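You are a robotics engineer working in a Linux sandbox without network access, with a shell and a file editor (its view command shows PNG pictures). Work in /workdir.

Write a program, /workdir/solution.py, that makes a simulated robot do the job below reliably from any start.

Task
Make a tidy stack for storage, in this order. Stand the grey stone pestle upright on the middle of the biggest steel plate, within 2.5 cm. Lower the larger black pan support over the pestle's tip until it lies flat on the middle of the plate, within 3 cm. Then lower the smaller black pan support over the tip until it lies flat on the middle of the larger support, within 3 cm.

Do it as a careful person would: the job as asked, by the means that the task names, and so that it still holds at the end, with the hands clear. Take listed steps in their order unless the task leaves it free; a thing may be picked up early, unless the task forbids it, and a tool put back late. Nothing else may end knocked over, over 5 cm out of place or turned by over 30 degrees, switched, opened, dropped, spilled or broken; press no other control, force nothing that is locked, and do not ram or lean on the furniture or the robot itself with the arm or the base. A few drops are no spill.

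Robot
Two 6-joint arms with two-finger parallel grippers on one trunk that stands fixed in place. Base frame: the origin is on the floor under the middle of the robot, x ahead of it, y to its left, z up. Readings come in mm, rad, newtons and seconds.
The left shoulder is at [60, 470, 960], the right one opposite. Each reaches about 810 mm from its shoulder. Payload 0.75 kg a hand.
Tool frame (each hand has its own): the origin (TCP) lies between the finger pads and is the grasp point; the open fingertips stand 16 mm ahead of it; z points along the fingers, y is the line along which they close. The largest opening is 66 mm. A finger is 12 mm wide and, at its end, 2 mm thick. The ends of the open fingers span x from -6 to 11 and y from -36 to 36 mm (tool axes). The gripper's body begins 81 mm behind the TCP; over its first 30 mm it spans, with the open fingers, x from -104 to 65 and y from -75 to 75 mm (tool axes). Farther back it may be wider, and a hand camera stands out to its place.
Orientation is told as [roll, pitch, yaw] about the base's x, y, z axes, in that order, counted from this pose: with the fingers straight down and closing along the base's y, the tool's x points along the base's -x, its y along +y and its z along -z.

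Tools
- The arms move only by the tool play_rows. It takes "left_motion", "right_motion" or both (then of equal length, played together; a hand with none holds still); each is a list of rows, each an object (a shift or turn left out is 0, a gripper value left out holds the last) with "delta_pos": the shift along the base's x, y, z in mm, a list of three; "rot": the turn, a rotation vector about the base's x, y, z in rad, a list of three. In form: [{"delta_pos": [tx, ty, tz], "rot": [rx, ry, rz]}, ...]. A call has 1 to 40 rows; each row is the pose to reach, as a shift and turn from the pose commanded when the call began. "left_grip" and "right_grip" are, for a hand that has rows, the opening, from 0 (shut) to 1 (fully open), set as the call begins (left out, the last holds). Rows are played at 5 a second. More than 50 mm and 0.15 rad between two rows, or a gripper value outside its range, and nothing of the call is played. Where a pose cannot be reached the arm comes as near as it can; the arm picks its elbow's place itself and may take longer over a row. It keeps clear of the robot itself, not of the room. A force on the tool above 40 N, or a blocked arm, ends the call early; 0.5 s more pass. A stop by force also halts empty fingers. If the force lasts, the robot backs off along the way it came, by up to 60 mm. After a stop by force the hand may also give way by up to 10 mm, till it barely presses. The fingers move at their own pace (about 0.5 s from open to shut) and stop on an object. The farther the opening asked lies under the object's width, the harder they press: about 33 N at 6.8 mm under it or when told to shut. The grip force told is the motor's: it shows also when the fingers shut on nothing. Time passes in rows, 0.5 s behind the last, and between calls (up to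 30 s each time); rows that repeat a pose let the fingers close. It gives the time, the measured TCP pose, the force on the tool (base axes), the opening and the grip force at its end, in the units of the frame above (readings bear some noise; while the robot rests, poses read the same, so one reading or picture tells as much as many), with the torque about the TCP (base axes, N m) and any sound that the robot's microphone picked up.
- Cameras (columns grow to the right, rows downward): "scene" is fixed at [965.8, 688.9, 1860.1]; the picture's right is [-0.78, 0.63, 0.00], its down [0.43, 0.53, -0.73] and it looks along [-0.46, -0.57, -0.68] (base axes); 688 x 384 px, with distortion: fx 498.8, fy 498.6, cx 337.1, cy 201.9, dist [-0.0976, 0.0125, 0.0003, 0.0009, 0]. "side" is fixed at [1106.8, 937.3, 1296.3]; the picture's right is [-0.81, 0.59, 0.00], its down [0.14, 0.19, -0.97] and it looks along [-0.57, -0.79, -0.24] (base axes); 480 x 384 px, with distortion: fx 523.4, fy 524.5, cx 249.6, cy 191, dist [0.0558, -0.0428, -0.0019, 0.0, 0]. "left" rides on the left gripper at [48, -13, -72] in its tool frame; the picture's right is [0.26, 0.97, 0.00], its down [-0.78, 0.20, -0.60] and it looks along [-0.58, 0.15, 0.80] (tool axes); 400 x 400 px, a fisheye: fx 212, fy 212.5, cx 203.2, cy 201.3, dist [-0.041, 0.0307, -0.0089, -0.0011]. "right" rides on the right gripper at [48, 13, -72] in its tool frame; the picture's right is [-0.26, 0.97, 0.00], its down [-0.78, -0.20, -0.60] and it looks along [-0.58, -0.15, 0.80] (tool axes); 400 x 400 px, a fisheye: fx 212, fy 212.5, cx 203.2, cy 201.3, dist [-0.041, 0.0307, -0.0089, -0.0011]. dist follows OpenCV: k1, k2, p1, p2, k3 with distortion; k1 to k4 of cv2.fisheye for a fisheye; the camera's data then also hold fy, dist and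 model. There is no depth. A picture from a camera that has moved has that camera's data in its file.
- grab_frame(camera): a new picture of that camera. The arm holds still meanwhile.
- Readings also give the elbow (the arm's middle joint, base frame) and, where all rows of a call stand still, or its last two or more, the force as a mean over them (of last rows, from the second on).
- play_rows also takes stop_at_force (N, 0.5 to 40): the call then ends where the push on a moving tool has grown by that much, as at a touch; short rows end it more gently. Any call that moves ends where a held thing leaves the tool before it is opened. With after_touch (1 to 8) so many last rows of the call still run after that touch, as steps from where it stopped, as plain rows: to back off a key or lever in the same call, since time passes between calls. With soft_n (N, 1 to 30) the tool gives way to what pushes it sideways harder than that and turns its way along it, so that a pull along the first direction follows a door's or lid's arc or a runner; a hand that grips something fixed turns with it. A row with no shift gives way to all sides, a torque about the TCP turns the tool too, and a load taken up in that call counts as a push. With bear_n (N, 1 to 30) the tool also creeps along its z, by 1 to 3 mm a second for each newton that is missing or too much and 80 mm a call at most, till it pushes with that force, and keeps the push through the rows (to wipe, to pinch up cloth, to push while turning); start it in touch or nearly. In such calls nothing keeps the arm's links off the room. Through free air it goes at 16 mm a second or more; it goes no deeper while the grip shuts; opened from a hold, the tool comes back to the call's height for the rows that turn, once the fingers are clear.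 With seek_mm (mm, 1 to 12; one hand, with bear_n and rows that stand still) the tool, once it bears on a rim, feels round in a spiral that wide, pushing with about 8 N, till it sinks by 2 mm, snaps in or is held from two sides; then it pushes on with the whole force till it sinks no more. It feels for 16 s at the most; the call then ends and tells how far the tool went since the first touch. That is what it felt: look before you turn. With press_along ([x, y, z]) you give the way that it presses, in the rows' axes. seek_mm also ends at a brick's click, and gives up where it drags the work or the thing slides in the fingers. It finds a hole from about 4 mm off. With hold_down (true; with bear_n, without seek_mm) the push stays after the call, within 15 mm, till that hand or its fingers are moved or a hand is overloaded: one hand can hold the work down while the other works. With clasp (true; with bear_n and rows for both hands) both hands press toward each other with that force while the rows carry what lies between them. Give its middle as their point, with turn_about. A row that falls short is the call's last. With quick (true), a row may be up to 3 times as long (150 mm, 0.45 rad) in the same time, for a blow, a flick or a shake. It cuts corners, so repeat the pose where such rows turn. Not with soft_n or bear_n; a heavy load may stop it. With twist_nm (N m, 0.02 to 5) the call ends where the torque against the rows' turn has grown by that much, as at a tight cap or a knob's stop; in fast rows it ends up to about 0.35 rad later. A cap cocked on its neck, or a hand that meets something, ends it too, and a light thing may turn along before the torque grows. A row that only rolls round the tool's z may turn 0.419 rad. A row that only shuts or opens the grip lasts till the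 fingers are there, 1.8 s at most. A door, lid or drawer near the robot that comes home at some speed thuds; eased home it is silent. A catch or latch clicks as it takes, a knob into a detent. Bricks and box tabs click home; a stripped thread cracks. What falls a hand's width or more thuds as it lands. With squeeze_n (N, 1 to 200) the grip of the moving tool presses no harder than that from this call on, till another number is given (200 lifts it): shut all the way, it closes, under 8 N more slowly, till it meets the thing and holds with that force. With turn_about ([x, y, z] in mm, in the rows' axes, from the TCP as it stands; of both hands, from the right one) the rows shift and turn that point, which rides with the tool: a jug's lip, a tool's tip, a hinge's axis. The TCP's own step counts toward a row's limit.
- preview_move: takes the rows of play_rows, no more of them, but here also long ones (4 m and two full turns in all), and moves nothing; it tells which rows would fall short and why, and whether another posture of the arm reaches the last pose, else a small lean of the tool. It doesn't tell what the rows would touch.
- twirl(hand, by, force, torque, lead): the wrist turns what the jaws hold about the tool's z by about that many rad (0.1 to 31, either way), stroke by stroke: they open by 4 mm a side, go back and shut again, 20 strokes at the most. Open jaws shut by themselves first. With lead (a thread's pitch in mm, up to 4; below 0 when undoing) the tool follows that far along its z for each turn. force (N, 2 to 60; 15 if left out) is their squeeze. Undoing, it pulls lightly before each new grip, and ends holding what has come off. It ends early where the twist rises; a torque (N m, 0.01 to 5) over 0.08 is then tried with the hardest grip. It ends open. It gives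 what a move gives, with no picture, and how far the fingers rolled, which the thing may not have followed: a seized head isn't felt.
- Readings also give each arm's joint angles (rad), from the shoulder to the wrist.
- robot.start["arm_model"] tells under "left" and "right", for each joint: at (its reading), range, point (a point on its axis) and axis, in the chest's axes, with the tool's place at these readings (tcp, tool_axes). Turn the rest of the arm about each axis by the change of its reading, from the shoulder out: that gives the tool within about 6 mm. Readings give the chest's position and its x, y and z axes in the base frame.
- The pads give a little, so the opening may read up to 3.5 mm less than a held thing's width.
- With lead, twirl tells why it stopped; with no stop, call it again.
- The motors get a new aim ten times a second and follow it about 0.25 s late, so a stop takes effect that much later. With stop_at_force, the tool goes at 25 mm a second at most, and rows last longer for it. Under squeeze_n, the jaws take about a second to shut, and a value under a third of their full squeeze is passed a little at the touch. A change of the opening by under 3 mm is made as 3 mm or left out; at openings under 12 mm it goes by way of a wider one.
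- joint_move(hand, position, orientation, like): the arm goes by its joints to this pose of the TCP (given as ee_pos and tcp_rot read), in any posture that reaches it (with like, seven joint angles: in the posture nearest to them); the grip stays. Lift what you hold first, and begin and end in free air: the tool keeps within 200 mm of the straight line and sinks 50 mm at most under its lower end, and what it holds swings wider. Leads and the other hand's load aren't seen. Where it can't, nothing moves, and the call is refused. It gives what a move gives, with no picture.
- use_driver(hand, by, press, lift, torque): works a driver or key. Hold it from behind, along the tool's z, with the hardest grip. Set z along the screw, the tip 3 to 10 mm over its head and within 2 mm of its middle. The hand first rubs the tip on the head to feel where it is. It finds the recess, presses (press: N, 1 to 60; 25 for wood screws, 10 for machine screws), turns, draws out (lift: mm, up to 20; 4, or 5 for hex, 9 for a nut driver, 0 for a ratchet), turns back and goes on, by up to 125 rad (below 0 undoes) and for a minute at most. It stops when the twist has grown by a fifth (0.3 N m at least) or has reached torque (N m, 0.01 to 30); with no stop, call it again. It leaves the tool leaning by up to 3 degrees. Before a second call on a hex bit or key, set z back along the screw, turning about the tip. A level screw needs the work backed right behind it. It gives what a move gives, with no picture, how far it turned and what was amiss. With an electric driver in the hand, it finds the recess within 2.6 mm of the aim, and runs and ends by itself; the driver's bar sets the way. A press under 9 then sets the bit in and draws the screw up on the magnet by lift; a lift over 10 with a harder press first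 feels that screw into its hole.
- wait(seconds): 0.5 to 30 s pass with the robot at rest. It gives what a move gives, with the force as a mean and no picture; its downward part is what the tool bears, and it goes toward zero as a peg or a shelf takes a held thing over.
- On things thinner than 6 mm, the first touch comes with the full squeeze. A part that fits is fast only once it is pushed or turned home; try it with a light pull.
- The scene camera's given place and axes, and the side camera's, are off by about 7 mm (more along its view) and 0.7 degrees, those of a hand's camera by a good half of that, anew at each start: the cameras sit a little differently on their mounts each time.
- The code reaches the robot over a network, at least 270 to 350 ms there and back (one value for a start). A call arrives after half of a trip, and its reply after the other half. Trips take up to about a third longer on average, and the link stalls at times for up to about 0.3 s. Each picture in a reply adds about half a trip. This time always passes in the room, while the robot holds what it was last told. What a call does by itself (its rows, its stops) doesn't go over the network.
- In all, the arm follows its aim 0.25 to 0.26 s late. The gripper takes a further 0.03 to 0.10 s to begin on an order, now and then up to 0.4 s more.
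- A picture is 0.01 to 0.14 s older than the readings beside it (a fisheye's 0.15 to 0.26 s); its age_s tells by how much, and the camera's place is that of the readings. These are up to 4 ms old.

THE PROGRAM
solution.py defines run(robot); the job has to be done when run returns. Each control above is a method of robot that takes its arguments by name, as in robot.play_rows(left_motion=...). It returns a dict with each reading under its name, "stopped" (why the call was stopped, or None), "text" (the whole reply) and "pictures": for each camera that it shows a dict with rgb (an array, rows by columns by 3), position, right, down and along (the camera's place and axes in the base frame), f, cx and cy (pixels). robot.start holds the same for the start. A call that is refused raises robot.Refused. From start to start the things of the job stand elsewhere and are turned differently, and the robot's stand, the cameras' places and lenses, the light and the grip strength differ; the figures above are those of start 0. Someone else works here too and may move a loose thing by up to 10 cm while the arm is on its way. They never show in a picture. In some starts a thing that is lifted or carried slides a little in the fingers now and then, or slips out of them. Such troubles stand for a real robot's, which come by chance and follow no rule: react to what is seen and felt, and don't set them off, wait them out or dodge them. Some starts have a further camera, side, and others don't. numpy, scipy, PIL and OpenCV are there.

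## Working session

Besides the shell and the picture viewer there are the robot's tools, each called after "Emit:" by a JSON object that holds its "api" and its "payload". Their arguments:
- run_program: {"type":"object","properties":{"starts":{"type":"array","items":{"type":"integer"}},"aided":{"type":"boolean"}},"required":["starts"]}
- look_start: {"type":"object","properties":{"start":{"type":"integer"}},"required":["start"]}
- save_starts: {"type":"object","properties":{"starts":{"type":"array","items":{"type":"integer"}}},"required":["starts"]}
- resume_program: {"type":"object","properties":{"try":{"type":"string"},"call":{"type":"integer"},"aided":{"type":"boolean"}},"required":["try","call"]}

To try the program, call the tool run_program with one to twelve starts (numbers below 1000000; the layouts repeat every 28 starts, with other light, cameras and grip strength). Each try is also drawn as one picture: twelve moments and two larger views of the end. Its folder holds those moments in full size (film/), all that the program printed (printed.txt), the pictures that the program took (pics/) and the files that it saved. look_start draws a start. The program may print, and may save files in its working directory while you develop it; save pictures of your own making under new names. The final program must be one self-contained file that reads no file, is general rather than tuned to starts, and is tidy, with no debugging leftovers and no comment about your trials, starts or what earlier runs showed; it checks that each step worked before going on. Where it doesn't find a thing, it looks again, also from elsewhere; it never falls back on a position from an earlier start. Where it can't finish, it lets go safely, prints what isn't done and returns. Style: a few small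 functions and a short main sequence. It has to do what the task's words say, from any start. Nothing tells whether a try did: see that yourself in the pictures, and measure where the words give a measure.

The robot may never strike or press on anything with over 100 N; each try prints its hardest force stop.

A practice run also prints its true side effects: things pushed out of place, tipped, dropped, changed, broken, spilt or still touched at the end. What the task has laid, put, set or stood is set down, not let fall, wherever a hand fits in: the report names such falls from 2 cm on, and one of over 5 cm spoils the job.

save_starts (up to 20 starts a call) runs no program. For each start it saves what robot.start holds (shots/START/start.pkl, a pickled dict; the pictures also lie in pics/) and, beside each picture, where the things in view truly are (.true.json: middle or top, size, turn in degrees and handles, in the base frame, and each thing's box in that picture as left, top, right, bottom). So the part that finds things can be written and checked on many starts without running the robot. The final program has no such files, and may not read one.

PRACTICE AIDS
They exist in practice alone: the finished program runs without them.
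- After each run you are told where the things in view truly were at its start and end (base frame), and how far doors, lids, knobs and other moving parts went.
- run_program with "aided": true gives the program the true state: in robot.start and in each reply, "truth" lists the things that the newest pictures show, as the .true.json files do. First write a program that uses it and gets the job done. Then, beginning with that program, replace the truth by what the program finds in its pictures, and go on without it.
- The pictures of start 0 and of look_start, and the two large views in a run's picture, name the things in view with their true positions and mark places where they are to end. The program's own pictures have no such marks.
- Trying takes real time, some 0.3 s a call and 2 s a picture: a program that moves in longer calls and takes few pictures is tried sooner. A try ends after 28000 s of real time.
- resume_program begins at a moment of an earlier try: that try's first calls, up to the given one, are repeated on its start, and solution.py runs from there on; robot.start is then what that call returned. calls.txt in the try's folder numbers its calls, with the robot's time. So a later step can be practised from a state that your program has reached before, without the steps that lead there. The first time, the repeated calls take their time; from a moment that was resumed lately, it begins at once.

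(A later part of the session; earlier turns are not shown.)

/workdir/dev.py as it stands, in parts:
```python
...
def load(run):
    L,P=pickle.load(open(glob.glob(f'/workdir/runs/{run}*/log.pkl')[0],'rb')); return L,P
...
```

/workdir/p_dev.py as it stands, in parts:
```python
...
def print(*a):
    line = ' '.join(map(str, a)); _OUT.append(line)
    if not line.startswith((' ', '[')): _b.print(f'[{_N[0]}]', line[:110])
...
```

View /workdir/runs/018_start26/film.png

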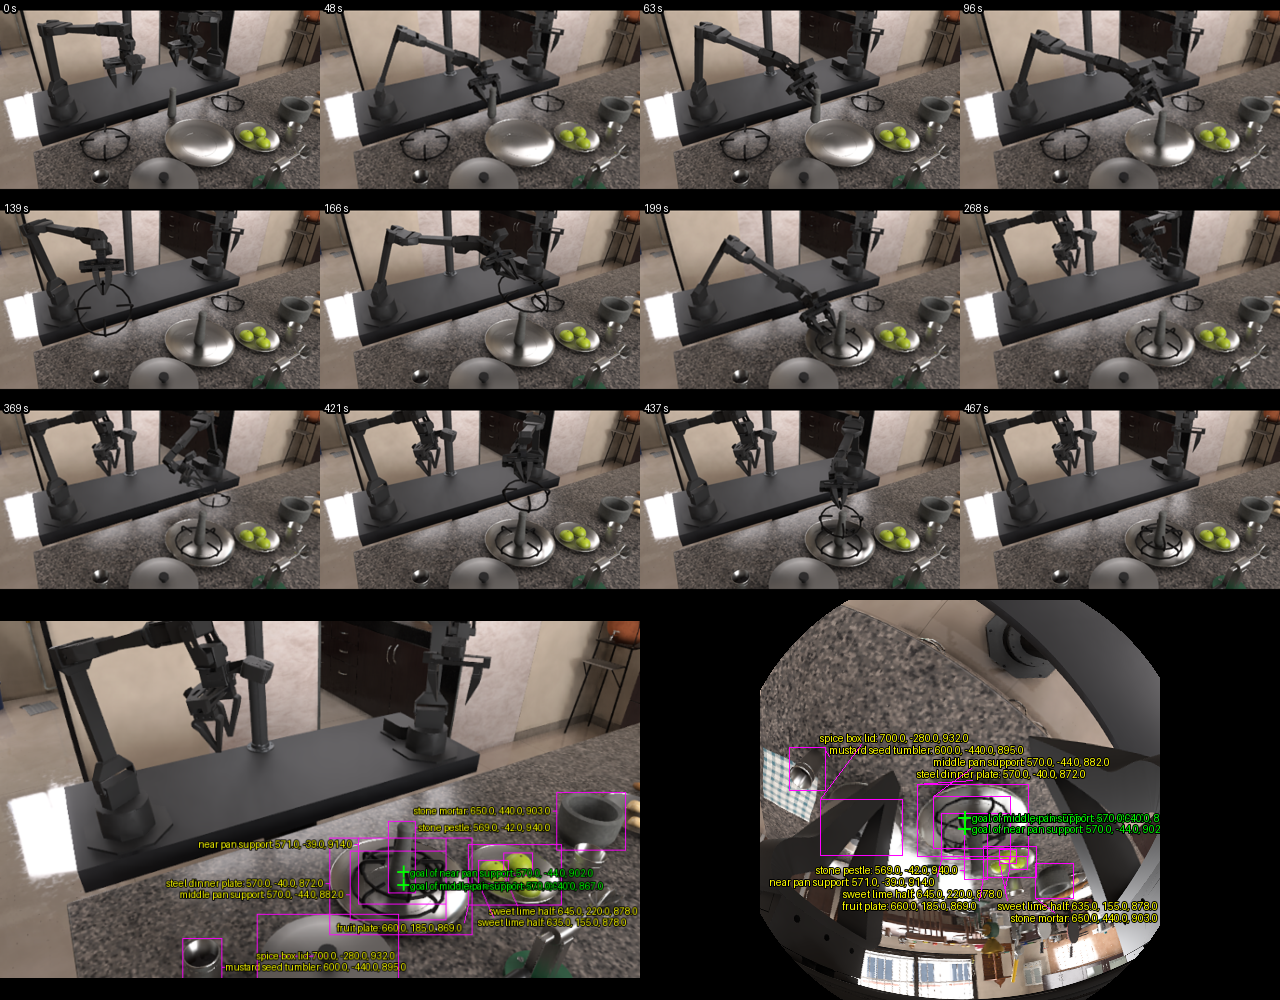

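Emit:
{"api": "run_program", "payload": {"starts": [112,113,114,115,116,117,118,119,120,121,125,129]}}

```text
start 112: the program ran to its end; ended at 316 s after 152 calls; force stops 0; side effects: none; picture: runs/019_start112/film.png
truly, at the start (base frame, mm): stone pestle middle [392.0, 122.0, 936.0], turned -16.0 degrees; steel dinner plate middle [570.0, 10.0, 872.0], turned 90.0 degrees; middle pan support middle [425.0, -334.0, 878.0], turned -90.0 degrees; near pan support middle [461.0, 263.0, 878.0], turned 3.0 degrees; fourth top prep drawer middle [440.0, 165.0, 717.0], slid to 0.0 (shut 0.0, open 290.0); fifth top prep drawer middle [440.0, -305.0, 717.0], slid to 0.0 (shut 0.0, open 290.0); mustard seed tumbler middle [600.0, -390.0, 895.0], turned -90.0 degrees; sweet lime half middle [635.0, 205.0, 878.0], turned -90.0 degrees; spice box lid middle [700.0, -230.0, 932.0], turned -90.0 degrees
truly, at the end (base frame, mm): stone pestle middle [566.0, 10.0, 940.0], turned -45.0 degrees; steel dinner plate middle [570.0, 10.0, 872.0], turned 90.0 degrees; middle pan support middle [564.0, 12.0, 882.0], turned -20.0 degrees; near pan support middle [571.0, 15.0, 914.0], turned -65.0 degrees; mustard seed tumbler middle [600.0, -390.0, 895.0], turned -90.0 degrees; sweet lime half middle [635.0, 205.0, 878.0], turned -90.0 degrees; sweet lime half middle [645.0, 270.0, 878.0], turned -90.0 degrees; fruit plate middle [660.0, 235.0, 869.0], turned -90.0 degrees; fifth top prep drawer middle [440.0, -305.0, 717.0], slid to 0.0 (shut 0.0, open 290.0); spice box lid middle [700.0, -230.0, 932.0], turned -90.0 degrees; stone mortar middle [650.0, 490.0, 903.0], turned -90.0 degrees
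truly, parts that move: fourth top prep drawer slides from 0 (shut) to 290 (open) mm: 0 at the start, 0 to 0 on the way, 0 at the end; fifth top prep drawer slides from 0 (shut) to 290 (open) mm: 0 at the start, 0 to 0 on the way, 0 at the end; coconut scraper crank turns from 0 (shut) to 360 (open) degrees: 0 at the start, 0 to 0 on the way, 0 at the end; fourth middle prep drawer slides from 0 (shut) to 290 (open) mm: 0 at the start, 0 to 0 on the way, 0 at the end
The stack is complete.

start 113: the program ran to its end; ended at 318 s after 155 calls; force stops 0; side effects: none; picture: runs/019_start113/film.png
truly, at the start (base frame, mm): stone pestle middle [335.0, 133.0, 936.0], turned -77.0 degrees; steel dinner plate middle [570.0, 10.0, 872.0], turned 90.0 degrees; middle pan support middle [448.0, -277.0, 878.0], turned 0.0 degrees; near pan support middle [413.0, 305.0, 878.0], turned -8.0 degrees; fourth top prep drawer middle [440.0, 165.0, 717.0], slid to 0.0 (shut 0.0, open 290.0); sweet lime half middle [635.0, 205.0, 878.0], turned -90.0 degrees; fifth top prep drawer middle [440.0, -305.0, 717.0], slid to 0.0 (shut 0.0, open 290.0)
truly, at the end (base frame, mm): stone pestle middle [568.0, 9.0, 940.0], turned -103.0 degrees; steel dinner plate middle [570.0, 10.0, 872.0], turned 90.0 degrees; middle pan support middle [573.0, 5.0, 882.0], turned 70.0 degrees; near pan support middle [565.0, 8.0, 914.0], turned -64.0 degrees; mustard seed tumbler middle [600.0, -390.0, 895.0], turned -90.0 degrees; spice box lid middle [700.0, -230.0, 932.0], turned -90.0 degrees; sweet lime half middle [635.0, 205.0, 878.0], turned -90.0 degrees; sweet lime half middle [645.0, 270.0, 878.0], turned -90.0 degrees
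truly, parts that move: fourth top prep drawer slides from 0 (shut) to 290 (open) mm: 0 at the start, 0 to 0 on the way, 0 at the end; fifth top prep drawer slides from 0 (shut) to 290 (open) mm: 0 at the start, 0 to 0 on the way, 0 at the end; coconut scraper crank turns from 0 (shut) to 360 (open) degrees: 0 at the start, 0 to 0 on the way, 0 at the end; fifth middle prep drawer slides from 0 (shut) to 290 (open) mm: 0 at the start, 0 to 0 on the way, 0 at the end; third top prep drawer slides from 0 (shut) to 290 (open) mm: 0 at the start, 0 to 0 on the way, 0 at the end; fourth middle prep drawer slides from 0 (shut) to 290 (open) mm: 0 at the start, 0 to 0 on the way, 0 at the end
The stack is complete.

start 114: the program ran to its end; ended at 318 s after 159 calls; force stops 0; side effects: none; picture: runs/019_start114/film.png
truly, at the start (base frame, mm): stone pestle middle [378.0, 122.0, 936.0], turned 140.0 degrees; steel dinner plate middle [570.0, 10.0, 872.0], turned 90.0 degrees; middle pan support middle [438.0, -371.0, 878.0], turned -174.0 degrees; near pan support middle [385.0, 308.0, 878.0], turned 3.0 degrees; fourth top prep drawer middle [440.0, 165.0, 717.0], slid to 0.0 (shut 0.0, open 290.0); fifth top prep drawer middle [440.0, -305.0, 717.0], slid to 0.0 (shut 0.0, open 290.0); mustard seed tumbler middle [600.0, -390.0, 895.0], turned -90.0 degrees; spice box lid middle [700.0, -230.0, 932.0], turned -90.0 degrees; sweet lime half middle [635.0, 205.0, 878.0], turned -90.0 degrees; round spice box middle [700.0, -230.0, 888.0], turned -90.0 degrees
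truly, at the end (base frame, mm): stone pestle middle [572.0, 12.0, 940.0], turned 114.0 degrees; steel dinner plate middle [570.0, 10.0, 872.0], turned 90.0 degrees; middle pan support middle [571.0, 14.0, 882.0], turned -111.0 degrees; near pan support middle [570.0, 12.0, 914.0], turned -65.0 degrees; mustard seed tumbler middle [600.0, -390.0, 895.0], turned -90.0 degrees; sweet lime half middle [635.0, 205.0, 878.0], turned -90.0 degrees; sweet lime half middle [645.0, 270.0, 878.0], turned -90.0 degrees; fifth top prep drawer middle [440.0, -305.0, 717.0], slid to 0.0 (shut 0.0, open 290.0); fruit plate middle [660.0, 235.0, 869.0], turned -90.0 degrees
truly, parts that move: fourth top prep drawer slides from 0 (shut) to 290 (open) mm: 0 at the start, 0 to 0 on the way, 0 at the end; fifth top prep drawer slides from 0 (shut) to 290 (open) mm: 0 at the start, 0 to 0 on the way, 0 at the end; coconut scraper crank turns from 0 (shut) to 360 (open) degrees: 0 at the start, 0 to 0 on the way, 0 at the end; fifth middle prep drawer slides from 0 (shut) to 290 (open) mm: 0 at the start, 0 to 0 on the way, 0 at the end; fourth middle prep drawer slides from 0 (shut) to 290 (open) mm: 0 at the start, 0 to 0 on the way, 0 at the end
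The stack is complete.

start 115: the program ran to its end; ended at 322 s after 167 calls; force stops 0; side effects: none; picture: runs/019_start115/film.png
truly, at the start (base frame, mm): stone pestle middle [340.0, 104.0, 936.0], turned -75.0 degrees; steel dinner plate middle [570.0, 60.0, 872.0], turned 90.0 degrees; middle pan support middle [419.0, -309.0, 878.0], turned 40.0 degrees; near pan support middle [434.0, 499.0, 878.0], turned -76.0 degrees; fourth top prep drawer middle [440.0, 215.0, 717.0], slid to 0.0 (shut 0.0, open 290.0); fifth top prep drawer middle [440.0, -255.0, 717.0], slid to 0.0 (shut 0.0, open 290.0); sweet lime half middle [635.0, 255.0, 878.0], turned -90.0 degrees
truly, at the end (base frame, mm): stone pestle middle [571.0, 59.0, 940.0], turned -91.0 degrees; steel dinner plate middle [570.0, 60.0, 872.0], turned 90.0 degrees; middle pan support middle [574.0, 59.0, 882.0], turned 80.0 degrees; near pan support middle [571.0, 61.0, 914.0], turned -50.0 degrees; mustard seed tumbler middle [600.0, -340.0, 895.0], turned -90.0 degrees; sweet lime half middle [635.0, 255.0, 878.0], turned -90.0 degrees; sweet lime half middle [645.0, 320.0, 878.0], turned -90.0 degrees; fruit plate middle [660.0, 285.0, 869.0], turned -90.0 degrees; spice box lid middle [700.0, -180.0, 932.0], turned -90.0 degrees
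truly, parts that move: fourth top prep drawer slides from 0 (shut) to 290 (open) mm: 0 at the start, 0 to 0 on the way, 0 at the end; fifth top prep drawer slides from 0 (shut) to 290 (open) mm: 0 at the start, 0 to 0 on the way, 0 at the end; coconut scraper crank turns from 0 (shut) to 360 (open) degrees: 0 at the start, 0 to 0 on the way, 0 at the end; fifth middle prep drawer slides from 0 (shut) to 290 (open) mm: 0 at the start, 0 to 0 on the way, 0 at the end; third top prep drawer slides from 0 (shut) to 290 (open) mm: 0 at the start, 0 to 0 on the way, 0 at the end
The stack is complete.

start 116: the program ran to its end; ended at 305 s after 150 calls; force stops 0; side effects: none; picture: runs/019_start116/film.png
truly, at the start (base frame, mm): stone pestle middle [323.0, 125.0, 936.0], turned -99.0 degrees; steel dinner plate middle [570.0, 10.0, 872.0], turned 90.0 degrees; middle pan support middle [417.0, -330.0, 878.0], turned 176.0 degrees; near pan support middle [391.0, 321.0, 878.0], turned 133.0 degrees; fourth top prep drawer middle [440.0, 165.0, 717.0], slid to 0.0 (shut 0.0, open 290.0); fifth top prep drawer middle [440.0, -305.0, 717.0], slid to 0.0 (shut 0.0, open 290.0); mustard seed tumbler middle [600.0, -390.0, 895.0], turned -90.0 degrees; spice box lid middle [700.0, -230.0, 932.0], turned -90.0 degrees; sweet lime half middle [635.0, 205.0, 878.0], turned -90.0 degrees; round spice box middle [700.0, -230.0, 888.0], turned -90.0 degrees
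truly, at the end (base frame, mm): stone pestle middle [566.0, 6.0, 940.0], turned -123.0 degrees; steel dinner plate middle [570.0, 10.0, 872.0], turned 90.0 degrees; middle pan support middle [566.0, 6.0, 882.0], turned -114.0 degrees; near pan support middle [563.0, 6.0, 914.0], turned -154.0 degrees; mustard seed tumbler middle [600.0, -390.0, 895.0], turned -90.0 degrees; sweet lime half middle [635.0, 205.0, 878.0], turned -90.0 degrees; sweet lime half middle [645.0, 270.0, 878.0], turned -90.0 degrees; spice box lid middle [700.0, -230.0, 932.0], turned -90.0 degrees
truly, parts that move: fourth top prep drawer slides from 0 (shut) to 290 (open) mm: 0 at the start, 0 to 0 on the way, 0 at the end; fifth top prep drawer slides from 0 (shut) to 290 (open) mm: 0 at the start, 0 to 0 on the way, 0 at the end; coconut scraper crank turns from 0 (shut) to 360 (open) degrees: 0 at the start, 0 to 0 on the way, 0 at the end
The stack is complete.

start 117: the program ran to its end; ended at 327 s after 153 calls; force stops 0; side effects: none; picture: runs/019_start117/film.png
truly, at the start (base frame, mm): stone pestle middle [395.0, -17.0, 936.0], turned -33.0 degrees; steel dinner plate middle [620.0, -40.0, 872.0], turned 90.0 degrees; middle pan support middle [503.0, -398.0, 878.0], turned -177.0 degrees; near pan support middle [419.0, 291.0, 878.0], turned -89.0 degrees; fourth top prep drawer middle [490.0, 115.0, 717.0], slid to 0.0 (shut 0.0, open 290.0); fifth top prep drawer middle [490.0, -355.0, 717.0], slid to 0.0 (shut 0.0, open 290.0)
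truly, at the end (base frame, mm): stone pestle middle [619.0, -39.0, 940.0], turned -8.0 degrees; steel dinner plate middle [620.0, -40.0, 872.0], turned 90.0 degrees; middle pan support middle [620.0, -40.0, 882.0], turned -115.0 degrees; near pan support middle [614.0, -40.0, 914.0], turned -170.0 degrees; mustard seed tumbler middle [650.0, -440.0, 895.0], turned -90.0 degrees; fifth top prep drawer middle [490.0, -355.0, 717.0], slid to 0.0 (shut 0.0, open 290.0)
truly, parts that move: fourth top prep drawer slides from 0 (shut) to 290 (open) mm: 0 at the start, 0 to 0 on the way, 0 at the end; fifth top prep drawer slides from 0 (shut) to 290 (open) mm: 0 at the start, 0 to 0 on the way, 0 at the end; coconut scraper crank turns from 0 (shut) to 360 (open) degrees: 0 at the start, 0 to 0 on the way, 0 at the end; fifth middle prep drawer slides from 0 (shut) to 290 (open) mm: 0 at the start, 0 to 0 on the way, 0 at the end; third top prep drawer slides from 0 (shut) to 290 (open) mm: 0 at the start, 0 to 0 on the way, 0 at the end; fourth middle prep drawer slides from 0 (shut) to 290 (open) mm: 0 at the start, 0 to 0 on the way, 0 at the end
The stack is complete.

start 118: the program ran to its end; ended at 388 s after 165 calls; force stops 0; side effects: none; picture: runs/019_start118/film.png
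truly, at the start (base frame, mm): stone pestle middle [389.0, 25.0, 936.0], turned -92.0 degrees; steel dinner plate middle [570.0, 10.0, 872.0], turned 90.0 degrees; middle pan support middle [420.0, -257.0, 878.0], turned 168.0 degrees; near pan support middle [447.0, 407.0, 878.0], turned 78.0 degrees; fourth top prep drawer middle [440.0, 165.0, 717.0], slid to 0.0 (shut 0.0, open 290.0); sweet lime half middle [635.0, 205.0, 878.0], turned -90.0 degrees; fifth top prep drawer middle [440.0, -305.0, 717.0], slid to 0.0 (shut 0.0, open 290.0)
truly, at the end (base frame, mm): stone pestle middle [569.0, 14.0, 940.0], turned -117.0 degrees; steel dinner plate middle [570.0, 10.0, 872.0], turned 90.0 degrees; middle pan support middle [566.0, 14.0, 882.0], turned -111.0 degrees; near pan support middle [570.0, 17.0, 914.0], turned 26.0 degrees; mustard seed tumbler middle [600.0, -390.0, 895.0], turned -90.0 degrees; sweet lime half middle [635.0, 205.0, 878.0], turned -90.0 degrees; sweet lime half middle [645.0, 270.0, 878.0], turned -90.0 degrees; fruit plate middle [660.0, 235.0, 869.0], turned -90.0 degrees; spice box lid middle [700.0, -230.0, 932.0], turned -90.0 degrees
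truly, parts that move: fourth top prep drawer slides from 0 (shut) to 290 (open) mm: 0 at the start, 0 to 0 on the way, 0 at the end; fifth top prep drawer slides from 0 (shut) to 290 (open) mm: 0 at the start, 0 to 0 on the way, 0 at the end; coconut scraper crank turns from 0 (shut) to 360 (open) degrees: 0 at the start, 0 to 0 on the way, 0 at the end; third top prep drawer slides from 0 (shut) to 290 (open) mm: 0 at the start, 0 to 0 on the way, 0 at the end
Setback: stopped in row 10 (left hand): the held thing left the tool; the commanded pose is now the measured one
The stack is complete.

start 119: the program ran to its end; ended at 305 s after 144 calls; force stops 0; side effects: none; picture: runs/019_start119/film.png
truly, at the start (base frame, mm): stone pestle middle [321.0, 238.0, 936.0], turned 47.0 degrees; steel dinner plate middle [570.0, 10.0, 872.0], turned 90.0 degrees; middle pan support middle [398.0, -315.0, 878.0], turned -46.0 degrees; near pan support middle [478.0, 422.0, 878.0], turned 92.0 degrees; sweet lime half middle [635.0, 205.0, 878.0], turned -90.0 degrees; fourth top prep drawer middle [440.0, 165.0, 717.0], slid to 0.0 (shut 0.0, open 290.0); sweet lime half middle [645.0, 270.0, 878.0], turned -90.0 degrees; fruit plate middle [660.0, 235.0, 869.0], turned -90.0 degrees; sweet lime half middle [700.0, 230.0, 878.0], turned -90.0 degrees; fifth top prep drawer middle [440.0, -305.0, 717.0], slid to 0.0 (shut 0.0, open 290.0)
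truly, at the end (base frame, mm): stone pestle middle [570.0, 9.0, 940.0], turned 22.0 degrees; steel dinner plate middle [570.0, 10.0, 872.0], turned 90.0 degrees; middle pan support middle [570.0, 9.0, 882.0], turned -111.0 degrees; near pan support middle [570.0, 13.0, 914.0], turned 115.0 degrees; mustard seed tumbler middle [600.0, -390.0, 895.0], turned -90.0 degrees; sweet lime half middle [635.0, 205.0, 878.0], turned -90.0 degrees; sweet lime half middle [645.0, 270.0, 878.0], turned -90.0 degrees; fifth top prep drawer middle [440.0, -305.0, 717.0], slid to 0.0 (shut 0.0, open 290.0); fruit plate middle [660.0, 235.0, 869.0], turned -90.0 degrees; spice box lid middle [700.0, -230.0, 932.0], turned -90.0 degrees
truly, parts that move: fourth top prep drawer slides from 0 (shut) to 290 (open) mm: 0 at the start, 0 to 0 on the way, 0 at the end; fifth top prep drawer slides from 0 (shut) to 290 (open) mm: 0 at the start, 0 to 0 on the way, 0 at the end; coconut scraper crank turns from 0 (shut) to 360 (open) degrees: 0 at the start, 0 to 0 on the way, 0 at the end; fifth middle prep drawer slides from 0 (shut) to 290 (open) mm: 0 at the start, 0 to 0 on the way, 0 at the end
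The stack is complete.

start 120: the program ran to its end; ended at 302 s after 146 calls; force stops 0; side effects: none; picture: runs/019_start120/film.png
truly, at the start (base frame, mm): stone pestle middle [379.0, 30.0, 936.0], turned 172.0 degrees; steel dinner plate middle [570.0, 10.0, 872.0], turned 90.0 degrees; middle pan support middle [439.0, -338.0, 878.0], turned -14.0 degrees; near pan support middle [430.0, 378.0, 878.0], turned -133.0 degrees; fourth top prep drawer middle [440.0, 165.0, 717.0], slid to 0.0 (shut 0.0, open 290.0); sweet lime half middle [635.0, 205.0, 878.0], turned -90.0 degrees; fifth top prep drawer middle [440.0, -305.0, 717.0], slid to 0.0 (shut 0.0, open 290.0)
truly, at the end (base frame, mm): stone pestle middle [574.0, 11.0, 940.0], turned 146.0 degrees; steel dinner plate middle [570.0, 10.0, 872.0], turned 90.0 degrees; middle pan support middle [572.0, 10.0, 882.0], turned 69.0 degrees; near pan support middle [574.0, 15.0, 914.0], turned -65.0 degrees; mustard seed tumbler middle [600.0, -390.0, 895.0], turned -90.0 degrees; sweet lime half middle [635.0, 205.0, 878.0], turned -90.0 degrees; sweet lime half middle [645.0, 270.0, 878.0], turned -90.0 degrees; spice box lid middle [700.0, -230.0, 932.0], turned -90.0 degrees; fruit plate middle [660.0, 235.0, 869.0], turned -90.0 degrees
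truly, parts that move: fourth top prep drawer slides from 0 (shut) to 290 (open) mm: 0 at the start, 0 to 0 on the way, 0 at the end; fifth top prep drawer slides from 0 (shut) to 290 (open) mm: 0 at the start, 0 to 0 on the way, 0 at the end; coconut scraper crank turns from 0 (shut) to 360 (open) degrees: 0 at the start, 0 to 0 on the way, 0 at the end
The stack is complete.

start 121: the program ran to its end; ended at 312 s after 152 calls; force stops 0; side effects: none; picture: runs/019_start121/film.png
truly, at the start (base frame, mm): stone pestle middle [337.0, 77.0, 936.0], turned -167.0 degrees; steel dinner plate middle [570.0, 10.0, 872.0], turned 90.0 degrees; middle pan support middle [456.0, -386.0, 878.0], turned 4.0 degrees; near pan support middle [402.0, 323.0, 878.0], turned 96.0 degrees; fifth top prep drawer middle [440.0, -305.0, 717.0], slid to 0.0 (shut 0.0, open 290.0); mustard seed tumbler middle [600.0, -390.0, 895.0], turned -90.0 degrees; fourth top prep drawer middle [440.0, 165.0, 717.0], slid to 0.0 (shut 0.0, open 290.0); spice box lid middle [700.0, -230.0, 932.0], turned -90.0 degrees; sweet lime half middle [635.0, 205.0, 878.0], turned -90.0 degrees; round spice box middle [700.0, -230.0, 888.0], turned -90.0 degrees
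truly, at the end (base frame, mm): stone pestle middle [567.0, 14.0, 940.0], turned 167.0 degrees; steel dinner plate middle [570.0, 10.0, 872.0], turned 90.0 degrees; middle pan support middle [568.0, 11.0, 882.0], turned 71.0 degrees; near pan support middle [566.0, 18.0, 914.0], turned 31.0 degrees; mustard seed tumbler middle [600.0, -390.0, 895.0], turned -90.0 degrees; sweet lime half middle [635.0, 205.0, 878.0], turned -90.0 degrees; sweet lime half middle [645.0, 270.0, 878.0], turned -90.0 degrees; spice box lid middle [700.0, -230.0, 932.0], turned -90.0 degrees; fruit plate middle [660.0, 235.0, 869.0], turned -90.0 degrees
truly, parts that move: fifth top prep drawer slides from 0 (shut) to 290 (open) mm: 0 at the start, 0 to 0 on the way, 0 at the end; fourth top prep drawer slides from 0 (shut) to 290 (open) mm: 0 at the start, 0 to 0 on the way, 0 at the end; coconut scraper crank turns from 0 (shut) to 360 (open) degrees: 0 at the start, 0 to 0 on the way, 0 at the end; third top prep drawer slides from 0 (shut) to 290 (open) mm: 0 at the start, 0 to 0 on the way, 0 at the end; fourth middle prep drawer slides from 0 (shut) to 290 (open) mm: 0 at the start, 0 to 0 on the way, 0 at the end
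The stack is complete.

start 125: the program ran to its end; ended at 380 s after 175 calls; force stops 0; side effects: none; picture: runs/019_start125/film.png
truly, at the start (base frame, mm): stone pestle middle [506.0, 197.0, 936.0], turned 14.0 degrees; steel dinner plate middle [570.0, 10.0, 872.0], turned 90.0 degrees; middle pan support middle [408.0, -276.0, 878.0], turned 107.0 degrees; near pan support middle [433.0, 348.0, 878.0], turned 82.0 degrees; large dough ball middle [647.0, 728.0, 876.0]; third top prep drawer middle [440.0, 635.0, 717.0], slid to 0.0 (shut 0.0, open 290.0); dough plate middle [670.0, 700.0, 869.0], turned -90.0 degrees; small dough ball middle [687.0, 658.0, 874.0]; stone mortar middle [650.0, 490.0, 903.0], turned -90.0 degrees
truly, at the end (base frame, mm): stone pestle middle [567.0, 8.0, 940.0], turned -12.0 degrees; steel dinner plate middle [570.0, 10.0, 872.0], turned 90.0 degrees; middle pan support middle [568.0, 6.0, 882.0], turned 160.0 degrees; near pan support middle [562.0, 20.0, 914.0], turned 29.0 degrees; mustard seed tumbler middle [600.0, -390.0, 895.0], turned -90.0 degrees; sweet lime half middle [635.0, 205.0, 878.0], turned -90.0 degrees; sweet lime half middle [645.0, 270.0, 878.0], turned -90.0 degrees; fruit plate middle [660.0, 235.0, 869.0], turned -90.0 degrees; spice box lid middle [700.0, -230.0, 932.0], turned -90.0 degrees
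truly, parts that move: third top prep drawer slides from 0 (shut) to 290 (open) mm: 0 at the start, 0 to 0 on the way, 0 at the end; fourth top prep drawer slides from 0 (shut) to 290 (open) mm: 0 at the start, 0 to 0 on the way, 0 at the end; fifth top prep drawer slides from 0 (shut) to 290 (open) mm: 0 at the start, 0 to 0 on the way, 0 at the end; coconut scraper crank turns from 0 (shut) to 360 (open) degrees: 0 at the start, 0 to 0 on the way, 0 at the end; fifth middle prep drawer slides from 0 (shut) to 290 (open) mm: 0 at the start, 0 to 0 on the way, 0 at the end; fourth middle prep drawer slides from 0 (shut) to 290 (open) mm: 0 at the start, 0 to 0 on the way, 0 at the end
Setback: stopped in row 7 (left hand): the held thing left the tool; the commanded pose is now the measured one
The stack is complete.

start 129: the program ran to its end; ended at 449 s after 196 calls; force stops 0; side effects: none; picture: runs/019_start129/film.png
truly, at the start (base frame, mm): stone pestle middle [390.0, 178.0, 936.0], turned 14.0 degrees; steel dinner plate middle [570.0, 60.0, 872.0], turned 90.0 degrees; middle pan support middle [447.0, -246.0, 878.0], turned -13.0 degrees; near pan support middle [430.0, 404.0, 878.0], turned -90.0 degrees; fourth top prep drawer middle [440.0, 215.0, 717.0], slid to 0.0 (shut 0.0, open 290.0); fifth top prep drawer middle [440.0, -255.0, 717.0], slid to 0.0 (shut 0.0, open 290.0); sweet lime half middle [635.0, 255.0, 878.0], turned -90.0 degrees
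truly, at the end (base frame, mm): stone pestle middle [570.0, 60.0, 940.0], turned -3.0 degrees; steel dinner plate middle [570.0, 60.0, 872.0], turned 90.0 degrees; middle pan support middle [568.0, 61.0, 882.0], turned 75.0 degrees; near pan support middle [568.0, 62.0, 914.0], turned -140.0 degrees; mustard seed tumbler middle [600.0, -340.0, 895.0], turned -90.0 degrees; sweet lime half middle [635.0, 255.0, 878.0], turned -90.0 degrees; sweet lime half middle [645.0, 320.0, 878.0], turned -90.0 degrees; fruit plate middle [660.0, 285.0, 869.0], turned -90.0 degrees; spice box lid middle [700.0, -180.0, 932.0], turned -90.0 degrees
truly, parts that move: fourth top prep drawer slides from 0 (shut) to 290 (open) mm: 0 at the start, 0 to 0 on the way, 0 at the end; fifth top prep drawer slides from 0 (shut) to 290 (open) mm: 0 at the start, 0 to 0 on the way, 0 at the end; coconut scraper crank turns from 0 (shut) to 360 (open) degrees: 0 at the start, 0 to 0 on the way, 0 at the end; fifth middle prep drawer slides from 0 (shut) to 290 (open) mm: 0 at the start, 0 to 0 on the way, 0 at the end; third top prep drawer slides from 0 (shut) to 290 (open) mm: 0 at the start, 0 to 0 on the way, 0 at the end; fourth middle prep drawer slides from 0 (shut) to 290 (open) mm: 0 at the start, 0 to 0 on the way, 0 at the end
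Setback: stopped in row 11 (right hand): the held thing left the tool; the commanded pose is now the measured one
Setback: stopped in row 8 (right hand): the held thing left the tool; the commanded pose is now the measured one
Setback: stopped in row 9 (left hand): the held thing left the tool; the commanded pose is now the measured one
The stack is complete.
```

```bash
cd /workdir && cp solution.py bak/solution_019.py && cp p_move.py bak/p_move_019.py && cp p_see.py bak/p_see_019.py && ls runs/019_start125 runs/019_start125/film | head -40; python3 - <<'E'
import glob,pickle,numpy as np
for f in sorted(glob.glob('runs/01[5-8]*/log.pkl')):
    L,P=pickle.load(open(f,'rb')); first={}; gripped=set(); last=None; out=[]; end={}
    for e in L:
        if e[0]=='fit' and len(e[3])==1: last=e[2]
        if e[0]=='call':
            if e[2]=='play_rows' and 0 in (e[3].get('left_grip'),e[3].get('right_grip')):
                gripped.add({'pestle':'stone pestle','larger support':'middle pan support','smaller support':'near pan support'}.get(last))
            for t in e[4].get('truth') or []:
                if 'centre' not in t: continue
                n=t['name']; end[n]=t
                if n not in('stone pestle','middle pan support','near pan support','steel dinner plate') or n in gripped: continue
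                c=np.array(t['centre'])
                if n in first and np.linalg.norm(c-first[n])>6: out.append((e[1],n,(c-first[n]).tolist()))
                first[n]=c
    if out or f[5:8]=='018': print(f[5:-8],out,[end[n]['tilt'] for n in('stone pestle','middle pan support','near pan support')])
E
```

```text
runs/019_start125:
calls.txt
film
film.png
pics
printed.txt
solution.py

runs/019_start125/film:
00_0s.png
01_39s.png
02_61s.png
03_87s.png
04_110s.png
05_146s.png
06_176s.png
07_209s.png
08_263s.png
09_317s.png
10_350s.png
11_380s.png
016_start13 [(35, 'near pan support', [-5.0, 4.0, 0.0])] [92, 0, 0]
016_start22 [(166, 'steel dinner plate', [-12.0, -4.0, 0.0])] [0, 0, 0]
018_start10 [] [0, 0, 0]
018_start11 [] [0, 0, 0]
018_start12 [] [0, 0, 0]
018_start14 [] [0, 0, 0]
018_start15 [] [0, 0, 0]
018_start16 [] [0, 0, 0]
018_start19 [] [0, 0, 0]
018_start21 [] [0, 0, 0]
018_start23 [] [0, 0, 0]
018_start25 [] [0, 0, 0]
018_start26 [] [0, 0, 0]
018_start27 [] [0, 0, 0]
```

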